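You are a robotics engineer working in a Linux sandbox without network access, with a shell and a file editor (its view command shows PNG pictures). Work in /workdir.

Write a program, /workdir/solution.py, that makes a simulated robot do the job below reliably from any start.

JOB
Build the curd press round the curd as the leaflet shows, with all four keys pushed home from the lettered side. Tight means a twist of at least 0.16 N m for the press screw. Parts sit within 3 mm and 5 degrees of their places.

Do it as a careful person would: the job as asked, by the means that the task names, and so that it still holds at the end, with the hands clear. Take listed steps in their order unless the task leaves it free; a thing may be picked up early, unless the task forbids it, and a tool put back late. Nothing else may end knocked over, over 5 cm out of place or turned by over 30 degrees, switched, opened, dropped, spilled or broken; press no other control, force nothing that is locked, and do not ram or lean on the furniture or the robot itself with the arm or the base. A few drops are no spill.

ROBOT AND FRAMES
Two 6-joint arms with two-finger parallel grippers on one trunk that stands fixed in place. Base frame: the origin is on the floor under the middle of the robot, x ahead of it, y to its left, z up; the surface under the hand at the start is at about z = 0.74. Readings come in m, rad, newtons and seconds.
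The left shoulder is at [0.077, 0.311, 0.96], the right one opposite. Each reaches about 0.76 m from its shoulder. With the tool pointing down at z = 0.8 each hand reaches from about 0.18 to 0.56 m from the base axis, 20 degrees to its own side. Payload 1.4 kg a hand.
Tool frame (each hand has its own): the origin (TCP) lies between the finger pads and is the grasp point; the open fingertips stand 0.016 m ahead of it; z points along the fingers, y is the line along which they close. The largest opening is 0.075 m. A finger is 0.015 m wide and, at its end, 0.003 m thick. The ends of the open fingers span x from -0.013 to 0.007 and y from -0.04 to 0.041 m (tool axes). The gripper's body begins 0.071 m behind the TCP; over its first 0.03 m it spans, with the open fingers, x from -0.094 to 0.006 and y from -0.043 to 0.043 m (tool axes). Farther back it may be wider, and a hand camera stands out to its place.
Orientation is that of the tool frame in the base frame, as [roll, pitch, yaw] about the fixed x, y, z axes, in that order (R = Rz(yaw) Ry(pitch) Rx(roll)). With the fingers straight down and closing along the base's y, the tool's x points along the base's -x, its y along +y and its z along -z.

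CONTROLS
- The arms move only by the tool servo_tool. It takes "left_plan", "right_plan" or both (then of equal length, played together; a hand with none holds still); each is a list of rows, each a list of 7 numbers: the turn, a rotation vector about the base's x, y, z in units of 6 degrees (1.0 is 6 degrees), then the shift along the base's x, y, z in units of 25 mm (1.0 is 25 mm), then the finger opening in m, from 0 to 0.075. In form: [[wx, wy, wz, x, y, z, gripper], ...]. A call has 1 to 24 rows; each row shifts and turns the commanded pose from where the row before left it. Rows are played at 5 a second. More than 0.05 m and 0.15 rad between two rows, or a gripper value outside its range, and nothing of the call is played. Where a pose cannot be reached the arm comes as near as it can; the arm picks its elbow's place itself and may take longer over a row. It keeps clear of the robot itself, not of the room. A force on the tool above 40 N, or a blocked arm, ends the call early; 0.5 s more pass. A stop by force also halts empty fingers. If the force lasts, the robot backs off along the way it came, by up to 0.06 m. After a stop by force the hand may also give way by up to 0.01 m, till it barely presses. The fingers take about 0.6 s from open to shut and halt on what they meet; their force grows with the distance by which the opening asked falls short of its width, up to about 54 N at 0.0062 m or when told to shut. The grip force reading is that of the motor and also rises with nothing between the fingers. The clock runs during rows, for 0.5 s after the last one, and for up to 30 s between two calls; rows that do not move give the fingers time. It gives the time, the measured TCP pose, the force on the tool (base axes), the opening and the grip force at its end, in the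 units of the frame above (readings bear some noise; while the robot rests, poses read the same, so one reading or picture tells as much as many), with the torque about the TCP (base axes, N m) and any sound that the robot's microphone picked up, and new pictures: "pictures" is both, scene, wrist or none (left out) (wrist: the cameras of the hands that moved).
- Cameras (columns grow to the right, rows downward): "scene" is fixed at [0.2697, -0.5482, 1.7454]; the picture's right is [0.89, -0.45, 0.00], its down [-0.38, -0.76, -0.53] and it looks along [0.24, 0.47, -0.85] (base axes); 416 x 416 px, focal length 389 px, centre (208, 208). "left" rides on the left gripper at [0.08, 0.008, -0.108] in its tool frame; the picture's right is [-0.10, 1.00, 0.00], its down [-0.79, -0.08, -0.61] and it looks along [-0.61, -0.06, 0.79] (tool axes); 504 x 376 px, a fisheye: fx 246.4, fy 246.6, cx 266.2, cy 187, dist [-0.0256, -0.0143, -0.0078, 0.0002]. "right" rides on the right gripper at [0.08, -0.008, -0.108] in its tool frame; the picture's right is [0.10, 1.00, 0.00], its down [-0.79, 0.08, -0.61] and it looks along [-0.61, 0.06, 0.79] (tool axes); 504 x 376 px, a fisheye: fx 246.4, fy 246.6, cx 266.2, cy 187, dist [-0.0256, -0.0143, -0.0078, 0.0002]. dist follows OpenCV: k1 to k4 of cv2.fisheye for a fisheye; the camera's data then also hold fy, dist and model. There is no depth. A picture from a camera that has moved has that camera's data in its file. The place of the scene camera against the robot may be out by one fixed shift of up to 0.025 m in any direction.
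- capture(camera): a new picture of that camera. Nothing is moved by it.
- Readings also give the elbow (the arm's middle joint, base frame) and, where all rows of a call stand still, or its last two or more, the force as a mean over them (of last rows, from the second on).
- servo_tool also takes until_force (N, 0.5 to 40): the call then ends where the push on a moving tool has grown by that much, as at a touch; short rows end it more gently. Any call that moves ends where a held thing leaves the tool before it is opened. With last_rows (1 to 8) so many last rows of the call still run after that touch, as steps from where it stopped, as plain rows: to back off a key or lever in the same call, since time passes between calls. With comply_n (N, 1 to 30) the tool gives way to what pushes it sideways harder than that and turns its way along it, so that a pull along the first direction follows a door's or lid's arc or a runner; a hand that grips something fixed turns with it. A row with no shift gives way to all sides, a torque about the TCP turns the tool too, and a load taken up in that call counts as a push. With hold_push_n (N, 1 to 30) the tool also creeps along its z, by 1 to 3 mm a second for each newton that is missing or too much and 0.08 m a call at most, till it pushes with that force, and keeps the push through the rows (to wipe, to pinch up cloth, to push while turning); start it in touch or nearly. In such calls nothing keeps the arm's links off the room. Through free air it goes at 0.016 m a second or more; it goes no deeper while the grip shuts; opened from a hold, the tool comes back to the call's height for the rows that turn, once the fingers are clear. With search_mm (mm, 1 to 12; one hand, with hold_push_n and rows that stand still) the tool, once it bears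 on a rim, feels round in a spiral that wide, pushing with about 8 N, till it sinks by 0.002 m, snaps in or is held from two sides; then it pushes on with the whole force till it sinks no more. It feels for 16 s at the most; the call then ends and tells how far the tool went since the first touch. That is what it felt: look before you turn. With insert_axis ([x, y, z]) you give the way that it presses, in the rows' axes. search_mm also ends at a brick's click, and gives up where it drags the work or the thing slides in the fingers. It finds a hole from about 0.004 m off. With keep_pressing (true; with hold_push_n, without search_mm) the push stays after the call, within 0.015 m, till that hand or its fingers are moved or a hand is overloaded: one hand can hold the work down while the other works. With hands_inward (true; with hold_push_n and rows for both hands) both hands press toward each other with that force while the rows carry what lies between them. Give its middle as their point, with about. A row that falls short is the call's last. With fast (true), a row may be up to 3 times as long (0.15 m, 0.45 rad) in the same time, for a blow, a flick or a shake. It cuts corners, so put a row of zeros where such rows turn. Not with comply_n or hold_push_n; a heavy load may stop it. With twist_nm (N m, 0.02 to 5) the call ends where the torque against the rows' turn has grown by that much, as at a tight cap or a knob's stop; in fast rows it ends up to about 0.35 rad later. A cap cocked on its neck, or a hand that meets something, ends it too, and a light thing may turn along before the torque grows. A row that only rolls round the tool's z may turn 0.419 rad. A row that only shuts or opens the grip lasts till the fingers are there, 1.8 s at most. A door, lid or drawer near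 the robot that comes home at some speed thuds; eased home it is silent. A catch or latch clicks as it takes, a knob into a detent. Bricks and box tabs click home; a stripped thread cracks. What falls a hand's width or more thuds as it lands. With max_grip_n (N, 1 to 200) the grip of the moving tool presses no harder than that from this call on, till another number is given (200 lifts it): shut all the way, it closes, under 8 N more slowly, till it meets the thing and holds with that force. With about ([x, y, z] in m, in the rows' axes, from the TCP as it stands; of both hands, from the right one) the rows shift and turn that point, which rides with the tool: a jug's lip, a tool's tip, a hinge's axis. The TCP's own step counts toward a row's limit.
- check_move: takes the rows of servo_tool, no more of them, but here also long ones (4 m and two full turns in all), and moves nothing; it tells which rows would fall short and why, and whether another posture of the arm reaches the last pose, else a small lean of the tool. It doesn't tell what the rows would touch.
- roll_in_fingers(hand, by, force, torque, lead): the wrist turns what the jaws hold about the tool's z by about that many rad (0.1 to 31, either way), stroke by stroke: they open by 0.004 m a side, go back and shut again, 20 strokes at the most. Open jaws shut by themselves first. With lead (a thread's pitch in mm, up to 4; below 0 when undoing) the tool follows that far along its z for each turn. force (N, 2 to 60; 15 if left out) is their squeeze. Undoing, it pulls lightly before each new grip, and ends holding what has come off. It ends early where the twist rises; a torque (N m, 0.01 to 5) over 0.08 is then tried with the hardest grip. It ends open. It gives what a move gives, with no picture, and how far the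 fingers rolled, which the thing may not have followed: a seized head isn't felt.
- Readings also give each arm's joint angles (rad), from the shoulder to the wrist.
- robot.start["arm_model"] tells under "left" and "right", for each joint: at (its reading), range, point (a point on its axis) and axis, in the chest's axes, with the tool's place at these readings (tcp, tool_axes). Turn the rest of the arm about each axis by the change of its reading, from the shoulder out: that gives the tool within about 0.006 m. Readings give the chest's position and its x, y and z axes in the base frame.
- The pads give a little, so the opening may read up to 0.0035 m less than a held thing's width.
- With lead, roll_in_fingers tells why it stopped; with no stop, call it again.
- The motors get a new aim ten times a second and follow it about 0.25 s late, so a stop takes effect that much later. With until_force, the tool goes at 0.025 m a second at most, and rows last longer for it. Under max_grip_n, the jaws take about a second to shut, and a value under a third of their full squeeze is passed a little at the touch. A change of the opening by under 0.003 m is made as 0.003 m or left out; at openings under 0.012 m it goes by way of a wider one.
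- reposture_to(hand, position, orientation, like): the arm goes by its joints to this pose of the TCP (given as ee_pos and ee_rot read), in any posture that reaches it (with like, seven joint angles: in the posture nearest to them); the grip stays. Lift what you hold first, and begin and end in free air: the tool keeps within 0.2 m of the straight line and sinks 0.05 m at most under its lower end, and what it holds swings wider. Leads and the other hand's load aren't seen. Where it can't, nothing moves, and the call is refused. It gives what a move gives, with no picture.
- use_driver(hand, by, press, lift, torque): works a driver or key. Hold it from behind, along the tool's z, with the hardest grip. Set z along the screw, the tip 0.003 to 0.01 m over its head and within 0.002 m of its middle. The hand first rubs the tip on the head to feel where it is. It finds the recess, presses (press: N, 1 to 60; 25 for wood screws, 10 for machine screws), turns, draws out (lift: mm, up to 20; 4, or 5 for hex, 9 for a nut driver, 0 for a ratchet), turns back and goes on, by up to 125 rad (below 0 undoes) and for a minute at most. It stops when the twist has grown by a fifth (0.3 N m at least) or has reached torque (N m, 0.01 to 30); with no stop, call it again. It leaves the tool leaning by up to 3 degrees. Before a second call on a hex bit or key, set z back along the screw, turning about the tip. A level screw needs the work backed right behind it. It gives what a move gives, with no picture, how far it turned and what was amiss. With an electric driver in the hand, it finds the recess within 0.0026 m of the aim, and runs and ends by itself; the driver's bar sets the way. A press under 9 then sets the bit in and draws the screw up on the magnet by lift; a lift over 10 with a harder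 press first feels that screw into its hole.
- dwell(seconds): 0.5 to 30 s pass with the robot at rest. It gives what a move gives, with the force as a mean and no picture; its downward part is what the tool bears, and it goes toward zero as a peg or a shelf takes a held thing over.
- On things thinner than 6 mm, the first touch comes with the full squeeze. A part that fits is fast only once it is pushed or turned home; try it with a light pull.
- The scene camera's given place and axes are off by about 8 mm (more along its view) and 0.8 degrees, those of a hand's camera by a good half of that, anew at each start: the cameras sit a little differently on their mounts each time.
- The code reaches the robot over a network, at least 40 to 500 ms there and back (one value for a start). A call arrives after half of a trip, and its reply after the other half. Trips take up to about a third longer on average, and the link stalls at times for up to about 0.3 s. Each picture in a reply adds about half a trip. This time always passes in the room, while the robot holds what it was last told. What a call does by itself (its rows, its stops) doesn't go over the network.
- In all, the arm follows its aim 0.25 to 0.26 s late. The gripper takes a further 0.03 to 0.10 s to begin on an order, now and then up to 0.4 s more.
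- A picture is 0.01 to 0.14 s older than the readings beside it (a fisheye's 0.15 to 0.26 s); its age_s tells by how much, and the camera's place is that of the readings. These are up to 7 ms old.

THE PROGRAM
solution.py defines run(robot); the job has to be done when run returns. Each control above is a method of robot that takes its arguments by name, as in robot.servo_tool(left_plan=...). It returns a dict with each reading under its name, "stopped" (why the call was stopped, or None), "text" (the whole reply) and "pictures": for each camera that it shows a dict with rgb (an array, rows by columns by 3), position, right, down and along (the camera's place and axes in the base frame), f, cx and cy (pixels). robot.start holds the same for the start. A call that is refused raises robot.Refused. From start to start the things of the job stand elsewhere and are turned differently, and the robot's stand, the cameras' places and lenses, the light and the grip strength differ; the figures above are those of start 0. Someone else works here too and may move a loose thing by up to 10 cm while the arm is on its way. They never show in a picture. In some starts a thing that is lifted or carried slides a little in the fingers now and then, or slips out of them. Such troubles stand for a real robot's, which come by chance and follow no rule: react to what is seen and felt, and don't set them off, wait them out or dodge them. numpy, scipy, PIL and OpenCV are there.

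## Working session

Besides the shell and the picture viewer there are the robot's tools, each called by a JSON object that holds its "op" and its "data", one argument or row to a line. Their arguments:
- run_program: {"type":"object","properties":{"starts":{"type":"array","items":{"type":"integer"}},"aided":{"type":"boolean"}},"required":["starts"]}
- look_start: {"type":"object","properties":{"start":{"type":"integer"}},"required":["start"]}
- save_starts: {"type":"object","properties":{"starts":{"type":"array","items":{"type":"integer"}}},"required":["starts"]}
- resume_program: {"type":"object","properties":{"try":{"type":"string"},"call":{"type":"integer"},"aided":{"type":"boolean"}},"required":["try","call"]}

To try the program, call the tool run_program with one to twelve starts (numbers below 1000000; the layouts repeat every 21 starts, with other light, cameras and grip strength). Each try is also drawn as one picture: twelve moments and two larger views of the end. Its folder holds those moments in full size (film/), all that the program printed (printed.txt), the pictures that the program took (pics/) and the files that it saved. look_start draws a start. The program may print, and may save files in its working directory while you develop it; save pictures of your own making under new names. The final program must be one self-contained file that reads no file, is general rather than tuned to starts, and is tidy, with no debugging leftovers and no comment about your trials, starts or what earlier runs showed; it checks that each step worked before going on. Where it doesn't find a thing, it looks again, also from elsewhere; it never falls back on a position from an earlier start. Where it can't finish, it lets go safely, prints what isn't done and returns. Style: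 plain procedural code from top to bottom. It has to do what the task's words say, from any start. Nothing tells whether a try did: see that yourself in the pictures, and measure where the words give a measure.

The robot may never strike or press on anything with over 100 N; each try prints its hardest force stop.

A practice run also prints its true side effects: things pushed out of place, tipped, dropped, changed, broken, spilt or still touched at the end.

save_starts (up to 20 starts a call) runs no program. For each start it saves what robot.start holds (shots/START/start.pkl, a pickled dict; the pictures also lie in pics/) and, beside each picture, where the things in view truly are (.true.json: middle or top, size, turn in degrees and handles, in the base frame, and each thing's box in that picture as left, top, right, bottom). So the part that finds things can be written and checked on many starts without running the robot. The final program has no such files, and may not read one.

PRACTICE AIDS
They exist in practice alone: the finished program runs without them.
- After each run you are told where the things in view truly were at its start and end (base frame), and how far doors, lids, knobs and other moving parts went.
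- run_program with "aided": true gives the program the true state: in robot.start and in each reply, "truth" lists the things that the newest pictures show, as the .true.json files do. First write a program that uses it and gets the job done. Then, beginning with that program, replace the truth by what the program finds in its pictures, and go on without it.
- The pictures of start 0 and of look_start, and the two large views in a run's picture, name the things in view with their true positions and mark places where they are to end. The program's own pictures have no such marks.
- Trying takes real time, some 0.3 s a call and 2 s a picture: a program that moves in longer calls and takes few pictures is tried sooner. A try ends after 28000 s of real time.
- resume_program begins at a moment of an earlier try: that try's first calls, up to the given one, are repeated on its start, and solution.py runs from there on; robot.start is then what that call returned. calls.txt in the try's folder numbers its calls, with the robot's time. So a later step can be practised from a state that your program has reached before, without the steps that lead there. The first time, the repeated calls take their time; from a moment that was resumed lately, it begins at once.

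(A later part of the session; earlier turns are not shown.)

{"op": "run_program", "data": {
  "starts": [2,8,9,10,12,13,14,15,16,17,18,19],
  "aided": true
}}

```text
start 2: the program ran to its end; ended at 1582 s after 708 calls; force stops 0; side effects: none; picture: runs/021_start2/film.png
truly, at the start (base frame, m): press base middle [0.47, -0.054, 0.762], turned 27.0 degrees; drain plate middle [0.49, 0.343, 0.755], turned -95.0 degrees; curd block middle [0.366, 0.372, 0.77], turned 23.0 degrees; grooved board middle [0.61, 0.312, 0.787], turned -95.0 degrees; end board middle [0.596, 0.157, 0.781], turned -95.0 degrees; press upright middle [0.556, -0.371, 0.763], turned 98.0 degrees; grooved board middle [0.555, 0.317, 0.787], turned -95.0 degrees; end board middle [0.541, 0.162, 0.781], turned -95.0 degrees; press upright middle [0.504, -0.363, 0.763], turned 98.0 degrees; long key middle [0.443, -0.273, 0.758], turned -99.0 degrees; long key middle [0.435, -0.323, 0.758], turned -99.0 degrees; short key middle [0.404, -0.368, 0.758], turned -99.0 degrees; short key middle [0.396, -0.418, 0.758], turned -99.0 degrees; press follower middle [0.4, 0.127, 0.765], turned -25.0 degrees; thrust pad middle [0.634, 0.106, 0.749], turned 20.0 degrees; press beam middle [0.606, -0.416, 0.761], turned -99.0 degrees
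truly, at the end (base frame, m): press base middle [0.418, -0.012, 0.762], turned -14.0 degrees; grooved board middle [0.427, 0.024, 0.81], turned 165.0 degrees; end board middle [0.369, 0.001, 0.816], turned -104.0 degrees; press upright middle [0.321, 0.012, 0.841], turned -14.0 degrees; grooved board middle [0.409, -0.049, 0.81], turned -15.0 degrees; end board middle [0.466, -0.024, 0.816], turned -104.0 degrees; press upright middle [0.515, -0.038, 0.841], turned -14.0 degrees; long key middle [0.313, -0.018, 0.766], turned -15.0 degrees; long key middle [0.506, -0.068, 0.766], turned -15.0 degrees; short key middle [0.319, 0.003, 0.911], turned -15.0 degrees; short key middle [0.513, -0.047, 0.911], turned -14.0 degrees; press follower middle [0.417, -0.012, 0.848], turned 165.0 degrees; thrust pad middle [0.417, -0.012, 0.866], turned 47.0 degrees; press beam middle [0.418, -0.012, 0.896], turned -15.0 degrees; press screw middle [0.534, -0.391, 0.765], turned -29.0 degrees; frame parts board middle [0.496, -0.398, 0.755], turned -99.0 degrees
[706] The press is not finished: the screw could not be put in its place. Not in place: screw. The screw is not tightened.
ba32 pl51 cu38 si48 si53 en94 en107 fo99 pa118 up145 up62 lo83 lo90 be63 sh75 sh86 sc280 calls 708 t 1582 real 5873

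start 8: the program ran to its end; ended at 1901 s after 820 calls; force stops 0; side effects: none; picture: runs/021_start8/film.png
truly, at the start (base frame, m): press base middle [0.451, -0.022, 0.762], turned -91.0 degrees; drain plate middle [0.416, 0.372, 0.755], turned -87.0 degrees; curd block middle [0.297, 0.418, 0.77], turned -75.0 degrees; grooved board middle [0.539, 0.359, 0.787], turned -87.0 degrees; end board middle [0.547, 0.204, 0.781], turned -87.0 degrees; press upright middle [0.504, -0.299, 0.763], turned 100.0 degrees; grooved board middle [0.484, 0.356, 0.787], turned -87.0 degrees; end board middle [0.492, 0.201, 0.781], turned -87.0 degrees; press upright middle [0.452, -0.3, 0.763], turned 100.0 degrees; long key middle [0.375, -0.223, 0.758], turned -89.0 degrees; long key middle [0.376, -0.273, 0.758], turned -89.0 degrees; short key middle [0.354, -0.324, 0.758], turned -89.0 degrees; short key middle [0.356, -0.374, 0.758], turned -89.0 degrees; press follower middle [0.423, 0.247, 0.765], turned -87.0 degrees; thrust pad middle [0.368, 0.202, 0.759], turned -3.0 degrees; press beam middle [0.562, -0.333, 0.761], turned -89.0 degrees
truly, at the end (base frame, m): press base middle [0.418, 0.001, 0.762], turned -15.0 degrees; grooved board middle [0.428, 0.037, 0.81], turned 165.0 degrees; end board middle [0.37, 0.015, 0.816], turned -105.0 degrees; press upright middle [0.322, 0.027, 0.841], turned -16.0 degrees; grooved board middle [0.408, -0.035, 0.81], turned -15.0 degrees; end board middle [0.467, -0.012, 0.816], turned 75.0 degrees; press upright middle [0.515, -0.025, 0.841], turned -15.0 degrees; long key middle [0.507, -0.057, 0.766], turned -15.0 degrees; long key middle [0.313, -0.004, 0.766], turned -16.0 degrees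; short key middle [0.512, -0.036, 0.911], turned -15.0 degrees; short key middle [0.319, 0.017, 0.911], turned -17.0 degrees; press follower middle [0.417, 0.002, 0.848], turned 165.0 degrees; thrust pad middle [0.417, 0.002, 0.866], turned 161.0 degrees; press beam middle [0.419, 0.001, 0.896], turned -15.0 degrees; press screw middle [0.419, 0.001, 0.909], turned 144.0 degrees; frame parts board middle [0.449, -0.334, 0.755], turned -89.0 degrees
ba46 pl56 cu42 si64 si62 en222 en239 fo61 pa63 up74 up64 lo88 lo92 be65 sh84 sh94 sc68 calls 820 t 1901 real 7033

start 9: the program ran to its end; ended at 1736 s after 792 calls; force stops 0; side effects: none; picture: runs/021_start9/film.png
truly, at the start (base frame, m): press base middle [0.445, -0.009, 0.762], turned -11.0 degrees; drain plate middle [0.472, 0.41, 0.755], turned -114.0 degrees; curd block middle [0.344, 0.376, 0.77], turned -36.0 degrees; grooved board middle [0.59, 0.35, 0.787], turned -90.0 degrees; end board middle [0.59, 0.195, 0.781], turned -90.0 degrees; press upright middle [0.526, -0.317, 0.763], turned 101.0 degrees; grooved board middle [0.535, 0.35, 0.787], turned -90.0 degrees; end board middle [0.535, 0.195, 0.781], turned -90.0 degrees; press upright middle [0.474, -0.314, 0.763], turned 101.0 degrees; long key middle [0.404, -0.232, 0.758], turned -93.0 degrees; long key middle [0.401, -0.281, 0.758], turned -93.0 degrees; short key middle [0.376, -0.33, 0.758], turned -93.0 degrees; short key middle [0.373, -0.38, 0.758], turned -93.0 degrees; press follower middle [0.415, 0.239, 0.765], turned 79.0 degrees; thrust pad middle [0.505, 0.328, 0.759], turned -175.0 degrees; press beam middle [0.604, -0.444, 0.761], turned -96.0 degrees
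truly, at the end (base frame, m): press base middle [0.414, -0.004, 0.762], turned -15.0 degrees; grooved board middle [0.423, 0.032, 0.81], turned 165.0 degrees; end board middle [0.365, 0.009, 0.816], turned -104.0 degrees; press upright middle [0.317, 0.021, 0.841], turned -15.0 degrees; grooved board middle [0.404, -0.04, 0.81], turned -15.0 degrees; end board middle [0.461, -0.017, 0.816], turned -104.0 degrees; press upright middle [0.511, -0.029, 0.841], turned -14.0 degrees; long key middle [0.309, -0.01, 0.766], turned -14.0 degrees; long key middle [0.503, -0.061, 0.766], turned -14.0 degrees; short key middle [0.314, 0.009, 0.911], turned -16.0 degrees; short key middle [0.508, -0.04, 0.911], turned -16.0 degrees; press follower middle [0.412, -0.003, 0.848], turned -14.0 degrees; thrust pad middle [0.412, -0.002, 0.866], turned -10.0 degrees; press beam middle [0.414, -0.004, 0.896], turned -15.0 degrees; press screw middle [0.414, -0.004, 0.909], turned 110.0 degrees; frame parts board middle [0.47, -0.35, 0.755], turned -93.0 degrees
ba31 pl48 cu72 si55 si55 en146 en225 fo58 pa58 up72 up60 lo88 lo75 be63 sh74 sh84 sc68 calls 792 t 1736 real 6313

start 10: the program ran to its end; ended at 1349 s after 614 calls; force stops 0; side effects: none; picture: runs/021_start10/film.png
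truly, at the start (base frame, m): press base middle [0.501, -0.039, 0.762], turned -15.0 degrees; drain plate middle [0.437, 0.379, 0.755], turned -74.0 degrees; curd block middle [0.328, 0.368, 0.767], turned -95.0 degrees; grooved board middle [0.59, 0.35, 0.787], turned -90.0 degrees; end board middle [0.59, 0.195, 0.781], turned -90.0 degrees; press upright middle [0.534, -0.295, 0.763], turned 96.0 degrees; grooved board middle [0.535, 0.35, 0.787], turned -90.0 degrees; end board middle [0.535, 0.195, 0.781], turned -90.0 degrees; press upright middle [0.482, -0.292, 0.763], turned 96.0 degrees; long key middle [0.411, -0.21, 0.758], turned -93.0 degrees; long key middle [0.409, -0.26, 0.758], turned -93.0 degrees; short key middle [0.383, -0.308, 0.758], turned -93.0 degrees; short key middle [0.381, -0.358, 0.758], turned -93.0 degrees; press follower middle [0.645, 0.149, 0.761], turned 95.0 degrees; thrust pad middle [0.394, 0.174, 0.759], turned -148.0 degrees; press beam middle [0.589, -0.334, 0.761], turned -93.0 degrees
truly, at the end (base frame, m): press base middle [0.426, -0.005, 0.762], turned 165.0 degrees; grooved board middle [0.435, 0.032, 0.81], turned 165.0 degrees; end board middle [0.377, 0.009, 0.816], turned -105.0 degrees; press upright middle [0.329, 0.021, 0.841], turned -15.0 degrees; grooved board middle [0.415, -0.041, 0.81], turned -15.0 degrees; end board middle [0.474, -0.017, 0.816], turned -105.0 degrees; press upright middle [0.522, -0.031, 0.841], turned -16.0 degrees; long key middle [0.411, -0.21, 0.758], turned -92.0 degrees; long key middle [0.402, -0.278, 0.756], turned -119.0 degrees; short key middle [0.383, -0.308, 0.758], turned -93.0 degrees; short key middle [0.381, -0.358, 0.758], turned -93.0 degrees; press follower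 middle [0.425, -0.004, 0.848], turned -15.0 degrees; thrust pad middle [0.426, -0.004, 0.866], turned 16.0 degrees; press beam middle [0.589, -0.334, 0.761], turned -93.0 degrees; press screw middle [0.376, -0.452, 0.762], turned -102.0 degrees; frame parts board middle [0.478, -0.328, 0.755], turned -93.0 degrees
[612] The press is not finished: the long key could not be put in its place. Not in place: long key, long key, short key, short key, beam, screw. The screw is not tightened.
ba105 pl53 cu39 si60 si57 en74 en61 fo136 pa66 up77 up66 lo501 calls 614 t 1349 real 5029

start 12: the program ran to its end; ended at 747 s after 312 calls; force stops 0; side effects: none; picture: runs/021_start12/film.png
truly, at the start (base frame, m): press base middle [0.523, 0.059, 0.762], turned -165.0 degrees; drain plate middle [0.408, 0.432, 0.755], turned -96.0 degrees; curd block middle [0.281, 0.44, 0.77], turned 13.0 degrees; grooved board middle [0.528, 0.399, 0.787], turned -96.0 degrees; end board middle [0.511, 0.245, 0.781], turned -96.0 degrees; press upright middle [0.478, -0.256, 0.763], turned 109.0 degrees; grooved board middle [0.473, 0.405, 0.787], turned -96.0 degrees; end board middle [0.457, 0.251, 0.781], turned -96.0 degrees; press upright middle [0.426, -0.258, 0.763], turned 109.0 degrees; long key middle [0.348, -0.182, 0.758], turned -88.0 degrees; long key middle [0.35, -0.232, 0.758], turned -88.0 degrees; short key middle [0.329, -0.283, 0.758], turned -88.0 degrees; short key middle [0.331, -0.333, 0.758], turned -88.0 degrees; press follower middle [0.311, 0.333, 0.765], turned -117.0 degrees; thrust pad middle [0.566, 0.193, 0.749], turned 85.0 degrees; press beam middle [0.536, -0.29, 0.761], turned -88.0 degrees
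truly, at the end (base frame, m): press base middle [0.421, 0.0, 0.762], turned -15.0 degrees; curd block middle [0.42, -0.001, 0.813], turned -15.0 degrees; grooved board middle [0.43, 0.036, 0.81], turned 165.0 degrees; end board middle [0.372, 0.013, 0.816], turned 75.0 degrees; press upright middle [0.478, -0.256, 0.763], turned 109.0 degrees; grooved board middle [0.411, -0.036, 0.81], turned -15.0 degrees; end board middle [0.469, -0.013, 0.816], turned 75.0 degrees; press upright middle [0.426, -0.258, 0.763], turned 109.0 degrees; long key middle [0.348, -0.182, 0.758], turned -88.0 degrees; long key middle [0.35, -0.232, 0.758], turned -88.0 degrees; short key middle [0.329, -0.283, 0.758], turned -88.0 degrees; short key middle [0.331, -0.333, 0.758], turned -88.0 degrees; press follower middle [0.311, 0.333, 0.765], turned -117.0 degrees; thrust pad middle [0.566, 0.193, 0.749], turned 85.0 degrees; press beam middle [0.536, -0.29, 0.761], turned -88.0 degrees; press screw middle [0.475, -0.396, 0.762], turned -63.0 degrees
[310] The press is not finished: the follower could not be put in its place. Not in place: follower, pad, long key, long key, short key, short key, upright, upright, beam, screw. The screw is not tightened.
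ba90 pl49 cu77 si53 si77 en67 en68 fo210 calls 312 t 747 real 2673

start 13: the program ran to its end; ended at 1047 s after 427 calls; force stops 0; side effects: cp side1 on the floor; picture: runs/021_start13/film.png
truly, at the start (base frame, m): press base middle [0.522, 0.031, 0.762], turned 103.0 degrees; drain plate middle [0.418, 0.42, 0.755], turned -90.0 degrees; curd block middle [0.319, 0.465, 0.77], turned -104.0 degrees; grooved board middle [0.54, 0.4, 0.787], turned -90.0 degrees; end board middle [0.54, 0.245, 0.781], turned -90.0 degrees; press upright middle [0.485, -0.239, 0.763], turned 104.0 degrees; grooved board middle [0.485, 0.4, 0.787], turned -90.0 degrees; end board middle [0.485, 0.245, 0.781], turned -90.0 degrees; press upright middle [0.433, -0.239, 0.763], turned 104.0 degrees; long key middle [0.358, -0.16, 0.758], turned -90.0 degrees; long key middle [0.358, -0.21, 0.758], turned -90.0 degrees; short key middle [0.335, -0.26, 0.758], turned -90.0 degrees; short key middle [0.335, -0.31, 0.758], turned -90.0 degrees; press follower middle [0.411, 0.272, 0.765], turned 127.0 degrees; thrust pad middle [0.328, 0.211, 0.759], turned -152.0 degrees; press beam middle [0.542, -0.275, 0.761], turned -90.0 degrees
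truly, at the end (base frame, m): press base middle [0.419, -0.002, 0.762], turned -15.0 degrees; drain plate middle [0.419, -0.003, 0.787], turned 165.0 degrees; curd block middle [0.419, -0.003, 0.813], turned 165.0 degrees; grooved board middle [0.197, -0.418, 0.007], turned -137.0 degrees; end board middle [0.348, 0.336, 0.781], turned 96.0 degrees; press upright middle [0.485, -0.239, 0.763], turned 104.0 degrees; grooved board middle [0.409, -0.039, 0.81], turned -15.0 degrees; end board middle [0.5, 0.14, 0.775], turned 78.0 degrees; press upright middle [0.433, -0.239, 0.763], turned 104.0 degrees; long key middle [0.358, -0.16, 0.758], turned -90.0 degrees; long key middle [0.358, -0.21, 0.758], turned -90.0 degrees; short key middle [0.335, -0.26, 0.758], turned -90.0 degrees; short key middle [0.335, -0.31, 0.758], turned -90.0 degrees; press follower middle [0.411, 0.272, 0.765], turned 127.0 degrees; thrust pad middle [0.328, 0.211, 0.759], turned -152.0 degrees; press beam middle [0.542, -0.275, 0.761], turned -90.0 degrees
[425] The press is not finished: the end board could not be put in its place. Not in place: end board, follower, pad, long key, long key, short key, short key, upright, upright, beam, screw. The screw is not tightened.
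ba51 pl89 cu84 si63 si59 en126 en511 calls 427 t 1047 real 3789

start 14: the program ran to its end; ended at 1919 s after 783 calls; force stops 0; side effects: none; picture: runs/021_start14/film.png
truly, at the start (base frame, m): press base middle [0.476, 0.005, 0.762], turned 168.0 degrees; drain plate middle [0.446, 0.418, 0.755], turned -77.0 degrees; curd block middle [0.361, 0.459, 0.77], turned -87.0 degrees; grooved board middle [0.576, 0.413, 0.787], turned -86.0 degrees; end board middle [0.587, 0.258, 0.781], turned -86.0 degrees; press upright middle [0.535, -0.239, 0.763], turned 98.0 degrees; grooved board middle [0.521, 0.409, 0.787], turned -86.0 degrees; end board middle [0.532, 0.254, 0.781], turned -86.0 degrees; press upright middle [0.483, -0.239, 0.763], turned 98.0 degrees; long key middle [0.408, -0.16, 0.758], turned -90.0 degrees; long key middle [0.408, -0.21, 0.758], turned -90.0 degrees; short key middle [0.385, -0.26, 0.758], turned -90.0 degrees; short key middle [0.385, -0.31, 0.758], turned -90.0 degrees; press follower middle [0.439, 0.288, 0.765], turned 75.0 degrees; thrust pad middle [0.631, 0.353, 0.749], turned 101.0 degrees; press beam middle [0.624, -0.373, 0.76], turned 95.0 degrees
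truly, at the end (base frame, m): press base middle [0.424, 0.0, 0.762], turned -16.0 degrees; grooved board middle [0.434, 0.036, 0.81], turned 164.0 degrees; end board middle [0.376, 0.014, 0.816], turned -105.0 degrees; press upright middle [0.328, 0.027, 0.841], turned -16.0 degrees; grooved board middle [0.414, -0.036, 0.81], turned -16.0 degrees; end board middle [0.472, -0.013, 0.816], turned -106.0 degrees; press upright middle [0.521, -0.026, 0.841], turned -15.0 degrees; long key middle [0.512, -0.059, 0.766], turned -15.0 degrees; long key middle [0.319, -0.004, 0.766], turned -16.0 degrees; short key middle [0.32, 0.002, 0.911], turned -19.0 degrees; short key middle [0.5, -0.177, 0.758], turned 132.0 degrees; press follower middle [0.423, 0.001, 0.848], turned -15.0 degrees; thrust pad middle [0.423, 0.001, 0.866], turned -88.0 degrees; press beam middle [0.424, 0.0, 0.896], turned 164.0 degrees; press screw middle [0.424, 0.0, 0.909], turned 144.0 degrees; mould parts board middle [0.471, 0.34, 0.752], turned -86.0 degrees
ba118 pl58 cu60 si63 si58 en68 en70 fo64 pa126 up87 up70 lo91 lo87 be137 sh81 sh99 sc154 calls 783 t 1919 real 6813

start 15: the program ran to its end; ended at 1506 s after 704 calls; force stops 0; side effects: none; picture: runs/021_start15/film.png
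truly, at the start (base frame, m): press base middle [0.509, -0.06, 0.762], turned 6.0 degrees; drain plate middle [0.462, 0.383, 0.755], turned -88.0 degrees; curd block middle [0.357, 0.401, 0.77], turned -85.0 degrees; grooved board middle [0.584, 0.367, 0.787], turned -88.0 degrees; end board middle [0.589, 0.212, 0.781], turned -88.0 degrees; press upright middle [0.522, -0.3, 0.763], turned 111.0 degrees; grooved board middle [0.529, 0.365, 0.787], turned -88.0 degrees; end board middle [0.534, 0.21, 0.781], turned -88.0 degrees; press upright middle [0.471, -0.309, 0.763], turned 111.0 degrees; long key middle [0.384, -0.243, 0.758], turned -80.0 degrees; long key middle [0.392, -0.293, 0.758], turned -80.0 degrees; short key middle [0.378, -0.346, 0.758], turned -80.0 degrees; short key middle [0.386, -0.395, 0.758], turned -80.0 degrees; press follower middle [0.463, 0.217, 0.765], turned -43.0 degrees; thrust pad middle [0.384, 0.297, 0.759], turned -106.0 degrees; press beam middle [0.584, -0.326, 0.761], turned -80.0 degrees
truly, at the end (base frame, m): press base middle [0.422, 0.01, 0.762], turned -14.0 degrees; drain plate middle [0.421, 0.009, 0.787], turned 166.0 degrees; grooved board middle [0.431, 0.049, 0.81], turned 166.0 degrees; end board middle [0.373, 0.027, 0.828], turned -106.0 degrees; press upright middle [0.325, 0.034, 0.841], turned -14.0 degrees; grooved board middle [0.411, -0.029, 0.81], turned -14.0 degrees; end board middle [0.47, -0.002, 0.817], turned -104.0 degrees; press upright middle [0.519, -0.015, 0.841], turned -14.0 degrees; long key middle [0.511, -0.046, 0.766], turned -14.0 degrees; long key middle [0.392, -0.293, 0.758], turned -80.0 degrees; short key middle [0.378, -0.346, 0.758], turned -80.0 degrees; short key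 middle [0.386, -0.395, 0.758], turned -80.0 degrees; press follower middle [0.421, 0.013, 0.848], turned 164.0 degrees; thrust pad middle [0.421, 0.013, 0.866], turned 62.0 degrees; press beam middle [0.584, -0.326, 0.761], turned -80.0 degrees; press screw middle [0.432, -0.444, 0.762], turned -173.0 degrees
[702] The press is not finished: the long key could not be put in its place. Not in place: long key, short key, short key, beam, screw. The screw is not tightened.
ba62 pl50 cu44 si72 si50 en71 en326 fo61 pa60 up481 up67 lo88 lo16 calls 704 t 1506 real 6137

start 16: the program ran to its end; ended at 62 s after 20 calls; force stops 0; side effects: none; picture: runs/021_start16/film.png
truly, at the start (base frame, m): press base middle [0.474, -0.01, 0.762], turned -89.0 degrees; drain plate middle [0.3, 0.26, 0.755], turned 156.0 degrees; curd block middle [0.322, 0.405, 0.77], turned 74.0 degrees; grooved board middle [0.539, 0.358, 0.787], turned -89.0 degrees; end board middle [0.542, 0.203, 0.781], turned -89.0 degrees; press upright middle [0.473, -0.272, 0.763], turned 102.0 degrees; grooved board middle [0.484, 0.357, 0.787], turned -89.0 degrees; end board middle [0.487, 0.202, 0.781], turned -89.0 degrees; press upright middle [0.421, -0.273, 0.763], turned 102.0 degrees; long key middle [0.344, -0.196, 0.758], turned -89.0 degrees; long key middle [0.346, -0.246, 0.758], turned -89.0 degrees; short key middle [0.324, -0.296, 0.758], turned -89.0 degrees; short key middle [0.325, -0.346, 0.758], turned -89.0 degrees; press follower middle [0.419, 0.251, 0.765], turned -89.0 degrees; thrust pad middle [0.412, 0.172, 0.759], turned -167.0 degrees; press beam middle [0.557, -0.353, 0.761], turned -99.0 degrees
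truly, at the end (base frame, m): press base middle [0.474, -0.01, 0.762], turned -89.0 degrees; drain plate middle [0.3, 0.26, 0.755], turned 156.0 degrees; curd block middle [0.322, 0.405, 0.77], turned 74.0 degrees; grooved board middle [0.539, 0.358, 0.787], turned -89.0 degrees; end board middle [0.542, 0.203, 0.781], turned -89.0 degrees; press upright middle [0.473, -0.272, 0.763], turned 102.0 degrees; grooved board middle [0.484, 0.357, 0.787], turned -89.0 degrees; end board middle [0.487, 0.202, 0.781], turned -89.0 degrees; press upright middle [0.421, -0.273, 0.763], turned 102.0 degrees; long key middle [0.344, -0.196, 0.758], turned -89.0 degrees; long key middle [0.346, -0.246, 0.758], turned -89.0 degrees; short key middle [0.324, -0.296, 0.758], turned -89.0 degrees; short key middle [0.325, -0.346, 0.758], turned -89.0 degrees; press follower middle [0.419, 0.251, 0.765], turned -89.0 degrees; thrust pad middle [0.412, 0.172, 0.759], turned -167.0 degrees; press beam middle [0.557, -0.353, 0.761], turned -99.0 degrees
[18] The press is not finished: the lettered side of the base is not known. Not in place: side board, side board, end board, end board, curd, plate, follower, pad, long key, long key, short key, short key, upright, upright, beam, screw. The screw is not tightened.
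 calls 20 t 62 real 260

start 17: the program ran to its end; ended at 1572 s after 653 calls; force stops 0; side effects: none; picture: runs/021_start17/film.png
truly, at the start (base frame, m): press base middle [0.497, -0.082, 0.762], turned -29.0 degrees; drain plate middle [0.453, 0.371, 0.755], turned -85.0 degrees; curd block middle [0.366, 0.359, 0.77], turned 6.0 degrees; grooved board middle [0.609, 0.3, 0.787], turned -88.0 degrees; end board middle [0.614, 0.145, 0.781], turned -88.0 degrees; press upright middle [0.54, -0.362, 0.763], turned 89.0 degrees; grooved board middle [0.554, 0.298, 0.787], turned -88.0 degrees; end board middle [0.559, 0.143, 0.781], turned -88.0 degrees; press upright middle [0.488, -0.36, 0.763], turned 89.0 degrees; long key middle [0.416, -0.279, 0.758], turned -92.0 degrees; long key middle [0.414, -0.329, 0.758], turned -92.0 degrees; short key middle [0.39, -0.378, 0.758], turned -92.0 degrees; short key middle [0.388, -0.428, 0.758], turned -92.0 degrees; press follower middle [0.49, 0.191, 0.765], turned -88.0 degrees; thrust pad middle [0.402, 0.108, 0.759], turned -8.0 degrees; press beam middle [0.536, -0.504, 0.761], turned 171.0 degrees
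truly, at the end (base frame, m): press base middle [0.428, -0.015, 0.762], turned -14.0 degrees; grooved board middle [0.437, 0.022, 0.81], turned 166.0 degrees; end board middle [0.379, -0.003, 0.816], turned -104.0 degrees; press upright middle [0.331, 0.009, 0.841], turned -14.0 degrees; grooved board middle [0.419, -0.051, 0.81], turned -14.0 degrees; end board middle [0.477, -0.027, 0.816], turned -104.0 degrees; press upright middle [0.526, -0.039, 0.841], turned -14.0 degrees; long key middle [0.324, -0.022, 0.766], turned -14.0 degrees; long key middle [0.518, -0.07, 0.766], turned -14.0 degrees; short key middle [0.329, -0.001, 0.911], turned -14.0 degrees; short key middle [0.524, -0.049, 0.911], turned -14.0 degrees; press follower middle [0.427, -0.014, 0.848], turned -14.0 degrees; thrust pad middle [0.427, -0.014, 0.866], turned -19.0 degrees; press beam middle [0.429, -0.015, 0.896], turned 166.0 degrees; press screw middle [0.572, -0.35, 0.762], turned -170.0 degrees; frame parts board middle [0.484, -0.396, 0.755], turned -92.0 degrees
[651] The press is not finished: the screw could not be put in its place. Not in place: screw. The screw is not tightened.
ba40 pl58 cu91 si64 si60 en79 en73 fo83 pa73 up111 up82 lo93 lo90 be75 sh79 sh94 sc268 calls 653 t 1572 real 5813

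start 18: the program ran to its end; ended at 1287 s after 593 calls; force stops 0; side effects: cp key1 on the floor; picture: runs/021_start18/film.png
truly, at the start (base frame, m): press base middle [0.516, 0.077, 0.762], turned 37.0 degrees; drain plate middle [0.507, 0.465, 0.755], turned -90.0 degrees; curd block middle [0.381, 0.36, 0.77], turned -78.0 degrees; grooved board middle [0.629, 0.445, 0.787], turned -90.0 degrees; end board middle [0.629, 0.29, 0.781], turned -90.0 degrees; press upright middle [0.58, -0.215, 0.763], turned 97.0 degrees; grooved board middle [0.574, 0.445, 0.787], turned -90.0 degrees; end board middle [0.574, 0.29, 0.781], turned -90.0 degrees; press upright middle [0.528, -0.209, 0.763], turned 97.0 degrees; long key middle [0.463, -0.122, 0.758], turned -97.0 degrees; long key middle [0.457, -0.172, 0.758], turned -97.0 degrees; short key middle [0.428, -0.219, 0.758], turned -97.0 degrees; short key middle [0.423, -0.268, 0.758], turned -97.0 degrees; press follower middle [0.48, 0.338, 0.765], turned -3.0 degrees; thrust pad middle [0.52, 0.255, 0.759], turned -10.0 degrees; press beam middle [0.632, -0.258, 0.761], turned -97.0 degrees
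truly, at the end (base frame, m): press base middle [0.405, 0.005, 0.763], turned -20.0 degrees; curd block middle [0.402, 0.006, 0.814], turned 160.0 degrees; grooved board middle [0.415, 0.04, 0.811], turned 160.0 degrees; end board middle [0.354, 0.022, 0.814], turned -110.0 degrees; press upright middle [0.307, 0.039, 0.836], turned -20.0 degrees; grooved board middle [0.388, -0.033, 0.81], turned -20.0 degrees; end board middle [0.448, -0.013, 0.82], turned 70.0 degrees; press upright middle [0.494, -0.03, 0.847], turned -20.0 degrees; long key middle [0.305, -0.003, 0.006], turned -72.0 degrees; long key middle [0.488, -0.06, 0.772], turned -20.0 degrees; short key middle [0.428, -0.219, 0.758], turned -97.0 degrees; short key middle [0.422, -0.269, 0.758], turned -97.0 degrees; press follower middle [0.396, 0.0, 0.849], turned 160.0 degrees; thrust pad middle [0.395, 0.0, 0.867], turned 139.0 degrees; press beam middle [0.632, -0.258, 0.761], turned -97.0 degrees; press screw middle [0.482, -0.346, 0.762], turned 117.0 degrees
[590] The press is not finished: the long key could not be put in its place. Not in place: long key, short key, short key, beam, screw. The screw is not tightened.
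ba33 pl46 cu38 si58 si84 en104 en259 fo60 pa72 up149 up61 lo84 lo177 calls 593 t 1287 real 4954

start 19: the program ran to its end; ended at 1518 s after 767 calls; force stops 0; side effects: none; picture: runs/021_start19/film.png
truly, at the start (base frame, m): press base middle [0.441, -0.048, 0.762], turned 22.0 degrees; drain plate middle [0.423, 0.367, 0.755], turned -91.0 degrees; curd block middle [0.312, 0.438, 0.769], turned -53.0 degrees; grooved board middle [0.545, 0.346, 0.787], turned -91.0 degrees; end board middle [0.543, 0.191, 0.781], turned -91.0 degrees; press upright middle [0.482, -0.293, 0.763], turned 113.0 degrees; grooved board middle [0.49, 0.346, 0.787], turned -91.0 degrees; end board middle [0.488, 0.191, 0.781], turned -91.0 degrees; press upright middle [0.43, -0.3, 0.763], turned 113.0 degrees; long key middle [0.345, -0.232, 0.758], turned -82.0 degrees; long key middle [0.352, -0.282, 0.758], turned -82.0 degrees; short key middle [0.336, -0.335, 0.758], turned -82.0 degrees; short key middle [0.343, -0.384, 0.758], turned -82.0 degrees; press follower middle [0.413, 0.275, 0.765], turned 4.0 degrees; thrust pad middle [0.309, 0.14, 0.759], turned -77.0 degrees; press beam middle [0.543, -0.321, 0.761], turned -82.0 degrees
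truly, at the end (base frame, m): press base middle [0.419, 0.0, 0.762], turned -16.0 degrees; grooved board middle [0.429, 0.036, 0.81], turned 164.0 degrees; end board middle [0.37, 0.014, 0.816], turned -106.0 degrees; press upright middle [0.323, 0.027, 0.841], turned -16.0 degrees; grooved board middle [0.408, -0.036, 0.81], turned -15.0 degrees; end board middle [0.467, -0.013, 0.816], turned 74.0 degrees; press upright middle [0.515, -0.027, 0.841], turned -16.0 degrees; long key middle [0.506, -0.059, 0.766], turned -16.0 degrees; long key middle [0.314, -0.004, 0.766], turned -16.0 degrees; short key middle [0.512, -0.038, 0.911], turned -17.0 degrees; short key middle [0.32, 0.017, 0.911], turned -15.0 degrees; press follower middle [0.418, 0.001, 0.848], turned -16.0 degrees; thrust pad middle [0.418, 0.001, 0.866], turned 89.0 degrees; press beam middle [0.419, 0.0, 0.896], turned -16.0 degrees; press screw middle [0.419, 0.0, 0.909], turned 105.0 degrees; frame parts board middle [0.432, -0.336, 0.755], turned -82.0 degrees
ba30 pl51 cu102 si54 si48 en70 en54 fo61 pa54 up96 up61 lo83 lo82 be50 sh99 sh77 sc66 calls 767 t 1518 real 6065
```

```bash
cd /workdir; pkill -f "while sleep 600"; tail -3 tmp/load.txt
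for s in 2 8 9 10 12 13 14 15 16 17 18 19; do echo "== $s: $(grep PRINT runs/021_start$s/log.txt | sed -e 's/^ *\([0-9]*\) .*Trying again: the/\1/' -e 's/^ *\([0-9]*\) .*Trying again:/\1/' | grep -v finished | cut -c1-60 | tr '\n' ';' | cut -c1-900)"; done
```

```text
19:11 757 0.17
19:21 544 0.00
19:31 302 0.01
== 2: 173 end board has not stayed in its place;264 left arm is held up;474 long key is not where it was;636 fingers missed the screw;647 fingers missed the screw;661 right arm was stopped: stopped in row 2 (right hand): th;664 screw is not where it was;
== 8: 197 end board did not go in;270 end board has not stayed in its place;303 end board has not stayed in its place;322 end board has not stayed in its place;
== 9: 77 curd has not stayed in its place;175 left arm cannot reach far enough;259 end board has not stayed in its place;
== 10: 17 base is not where it was;235 follower is not where it was;242 follower is not where it was;247 follower is not where it was;254 follower is not where it was;261 follower is not where it was;444 long key did not go in;521 long key did not go in;597 long key did not go in;
== 12: 101 curd has not stayed in its place;253 follower is not where it was;265 follower is nowhere to be seen;277 follower is nowhere to be seen;289 follower is nowhere to be seen;301 follower is nowhere to be seen;310 follower is not where it was;
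== 13: 39 plate is not where it was;92 curd has not stayed in its place;269 end board has not stayed in its place;322 end board did not go in;366 end board has not stayed in its place;407 end board has not stayed in its place;
== 14: 22 base slipped out of the fingers;458 right arm is held up;459 right arm is held up;461 right arm cannot reach far enough;471 fingers do not get round the beam;
== 15: 31 right arm is held up;107 side board slipped out of the fingers;246 end board has not stayed in its place;278 end board has not stayed in its place;332 end board has not stayed in its place;336 end board lies otherwise than was thought;480 upright did not go in;572 upright did not go in;697 right arm is held up;698 right arm is held up;699 right arm is held up;700 right arm is held up;701 right arm is held up;702 right arm is held up;
== 16: 13 left arm is held up;14 left arm is held up;15 left arm is held up;16 left arm is held up;17 left arm is held up;18 left arm is held up;
== 17: 79 curd has not stayed in its place;565 screw is not where it was;576 screw slipped out of the fingers;
== 18: 156 end board is not where it was;206 end board lies otherwise than was thought;277 end board has not stayed in its place;313 follower lies otherwise than was thought;344 pad is not where it was;381 right arm is held up;516 long key is not where it was;527 right arm is held up;528 right arm is held up;533 base is not where it was;590 long key is not in its hole;
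== 19: 82 curd has not stayed in its place;102 curd has not stayed in its place;
```

```bash
cd /workdir; cut -c1-170 runs/021_start16/log.txt | tail -32; echo; sed -n '1,/===== 2/p' runs/021_start10/log.txt | cut -c1-170 | grep -v "move\|  bear\|in hand" | head -50
```

```text
   9   13.4 move l at [478. 348. 979.] len 209 err [-1.9 -1.6 -0.6] w 75.1
  11   16.2 move r at [ 419. -150. 1001.] len 209 err [-0.7  0.1  1.4] w 75.1
  12   16.2 find base True 0.71 [470.   2. 765.]
  12   16.2 find left tray True 0.57 [426. 301. 745.]
  12   16.2 find curd True 0.5 [319. 416. 770.]
  12   16.2 find plate True 0.62 [297. 269. 756.]
  12   16.2 find follower True 0.45 [439. 379. 766.]
  12   16.2 find pad True 0.72 [409. 181. 760.]
  12   16.2 find right tray True 0.57 [ 422. -299.  745.]
  12   16.2 find beam True 0.8 [ 559. -343.  760.]
  12   16.2 find screw True 0.63 [ 314. -419.  760.]
  13   49.3 TEXT left hand out of reach, approached as far as the arm can: row 11 (row 11: the arm would meet the other arm; short by 0.038 m and 0.07 rad)
  13   49.3 move l at [448.  39. 869.] len 495 err [104.3 115.2  80.4] w 75.1
  13   49.3 PRINT Trying again: the left arm is held up
  14   50.5 TEXT left hand out of reach, approached as far as the arm can: row 1 (row 1: the arm would meet the other arm; short by 0.006 m and 0.0 rad)
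  14   50.5 move l at [448.  39. 868.] len 175 err [104.3 115.2  80.2] w 75.1
  14   50.5 PRINT Trying again: the left arm is held up
  15   51.6 TEXT left hand out of reach, approached as far as the arm can: row 1 (row 1: the arm would meet the other arm; short by 0.006 m and 0.0 rad)
  15   51.6 move l at [448.  39. 868.] len 175 err [104.3 115.2  80.2] w 75.1
  15   51.6 PRINT Trying again: the left arm is held up
  16   52.8 TEXT left hand out of reach, approached as far as the arm can: row 1 (row 1: the arm would meet the other arm; short by 0.006 m and 0.0 rad)
  16   52.8 move l at [448.  39. 868.] len 175 err [104.3 115.2  80.1] w 75.1
  16   52.8 PRINT Trying again: the left arm is held up
  17   53.9 TEXT left hand out of reach, approached as far as the arm can: row 1 (row 1: the arm would meet the other arm; short by 0.006 m and 0.0 rad)
  17   53.9 move l at [448.  39. 868.] len 175 err [104.3 115.2  80.1] w 75.1
  17   53.9 PRINT Trying again: the left arm is held up
  18   55.1 TEXT left hand out of reach, approached as far as the arm can: row 1 (row 1: the arm would meet the other arm; short by 0.006 m and 0.0 rad)
  18   55.1 move l at [448.  39. 868.] len 175 err [104.1 115.3  80.1] w 75.1
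  18   55.1 PRINT Trying again: the left arm is held up
  18   55.1 PRINT The press is not finished: the lettered side of the base is not known. Not in place: side board, side board, end board, end board, curd, plate, follower
  19   58.8 move l at [290. 448. 996.] len 459 err [ 0.3 -2.4 -4.2] w 75.1
  20   62.0 move r at [ 294. -451. 1000.] len 338 err [ 3.9 -1.4 -0.4] w 75.1

  12   16.9 find base True 0.69 [494. -33. 765.]
  12   16.9 find left tray True 0.54 [475. 289. 745.]
  12   16.9 find curd True 0.63 [324. 375. 767.]
  12   16.9 find plate True 0.61 [432. 384. 757.]
  12   16.9 find follower True 0.56 [642. 152. 760.]
  12   16.9 find pad True 0.66 [389. 179. 760.]
  12   16.9 find right tray True 0.58 [ 475. -323.  745.]
  12   16.9 find beam True 0.75 [ 585. -329.  761.]
  12   16.9 find screw True 0.62 [ 373. -451.  761.]
  14   49.8 look r base 0.54/1874/19 d2.7,0.9 
  14   49.8 LETTERED yaw 165
  14   49.8 ===== 1 base
  14   49.8 CHECKPOINT install
  14   49.8 plan base right -0.53 staging pt [ 0.  0. -4.] lean 17 skew 0 seat [467. -30. 780.]
  16   60.1 look r base! 0.18/1826/22 d0.0,0.0 T d[64. 19. -3.] tilt 0 yaw -15.0
  17   62.7 PRINT Trying again: the base is not where it was
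  19   65.7 look r right  0.89/170/4 d2.5,0.3 T d[63. 19. -3.] tilt 0 yaw -15.0
  19   65.7 find base True 0.62 [560. -12. 765.]
  19   65.7 plan base left -0.62 staging pt [ 0.  0. -4.] lean 36 skew 0 seat [470. -15. 780.]
  21   75.5 look l base 0.75/1794/5 d1.3,0.3 T d[ 0. -4. -3.] tilt 0 yaw -15.0
  23   78.6 look l base 0.78/1838/10 d1.5,0.2 T d[ 0. -4. -3.] tilt 0 yaw -15.0
  30   89.8 look l base 0.76/1734/1 d1.3,0.3 T d[ 2. -3. -1.] tilt 2 yaw -15.0
  30   89.8 plan base left -0.56 staging pt [-1.68 -0.06 -1.91] lean 37 skew 0 seat [470. -15. 780.]
  30   89.8 CHECKPOINT put
  32   96.9 look l base 0.78/1735/0 d0.1,0.1 T d[ 3. -4. -0.] tilt 2 yaw -55.0
  34  101.5   enter 1 foot [ 2.8 -1.2  6.2] rot [-0.3 -0.6  0.1] toe [ 2.8 -1.2  6.2] F [0. 0. 0.]
  35  103.2   push 1 foot [ 2.  -2.4  6.2] rot [-0.4 -0.4 -0.3]  F [0. 0. 0.]
  36  108.5   push 7 foot [ 3.5 -3.3  5.8] rot [-0.8 -0.9  0. ]  F [ 0.   0.  -1.5]
  37  110.7   rest_in 2 foot [ 7.6 -4.3  9.4] rot [-0.9 -1.  -0. ]  F [  0.    0.  -13.7]
  40  113.8 look l base 0.77/1858/13 d3.1,0.0 T d[-2. -1. -3.] tilt 0 yaw -55.0
  40  113.8 fits True foot [ 6.6 -3.5  5.3] rot [-0.2  0.   0.3] [] -> foot [ 6.6 -3.5  5.3] rot [-0.2  0.   0.3]
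  40  113.8 plan base right -0.18 direct pt [ 0.  0. -4.] lean 0 skew 0 seat [420.   0. 785.]
  43  123.5 look r base 0.76/1958/21 d3.8,0.1 T d[-1. -1. -3.] tilt 0 yaw -55.0
  45  126.4 look r base 0.78/2052/5 d1.6,0.2 T d[-1. -1. -3.] tilt 0 yaw -55.0
  50  134.2 look r base 0.83/1776/1 d0.7,0.5 T d[ 0. -1.  1.] tilt 1 yaw -55.0
  50  134.2 plan base right -0.0 direct pt [ 0.05  0.06 -4.85] lean 0 skew 0 seat [420.   0. 785.]
  50  134.2 CHECKPOINT put
  53  143.0 look r base 0.78/1773/0 d0.1,0.0 T d[ 3. -4. -2.] tilt 1 yaw 166.0
  55  147.8   enter 1 foot [ 1.  -1.   0.1] rot [-0.3  0.3 -0.3] toe [ 1.  -1.   0.1] F [0. 0. 0.]
  56  150.0   rest_in 2 foot [3.6 1.3 1.8] rot [ 0.3 -0.3 -0.1]  F [  0.    0.  -13.7]
  59  154.3 look r base 0.76/1980/3 d0.8,0.3 T d[ 3. -5. -3.] tilt 0 yaw 165.0
  59  154.3 fits True foot [2.9 0.4 0. ] rot [ 0.  -0.1 -0.1] [] -> foot [2.9 0.4 0. ] rot [ 0.  -0.1 -0.1]
  59  154.3 ===== 2 plate
```

```bash
cd /workdir; wc -l src/*.py; ls dev; cat dev/cfg.json
```

```text
   184 src/a_geom.py
   112 src/b_shapes.py
    64 src/c_parts.py
   230 src/d_vision.py
    25 src/e_hand.py
   220 src/f_state.py
   288 src/g_find.py
   129 src/h_room.py
   260 src/i_grasp.py
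   268 src/j_move.py
   319 src/k_skills.py
   105 src/l_screw.py
   153 src/m_job.py
  2357 total
at.sh
calib0.pkl
calib0.py
calib1.py
calib2.py
calib3.py
cam.py
cfg.json
ck.py
close0.py
colours.py
dbg.py
det.py
exp1.py
exp2.py
exp3.py
exp4.py
exp5.py
extra0.pkl
extra1.pkl
extra10.pkl
extra11.pkl
extra12.pkl
extra13.pkl
extra14.pkl
extra15.pkl
extra16.pkl
extra17.pkl
extra18.pkl
extra19.pkl
extra2.pkl
extra3.pkl
extra4.pkl
extra5.pkl
extra6.pkl
extra7.pkl
extra8.pkl
extra9.pkl
fake.py
fingers.py
fl.py
hook.py
kin.py
lg.sh
lib0.py
m_base.py
m_parts.py
mk.sh
mounts.pkl
ms.py
rep.py
sheet.py
show.py
study.py
sub.py
t.py
takes.py
truth.py
x1.py
x10.py
x11.py
x12.py
x2.py
x3.py
x4.py
x5.py
x6.py
x7.py
x8.py
x9.py
y1.py
y2.py
z1.py
z2.py
zoom.py
{"tries":6,"states":true}
```

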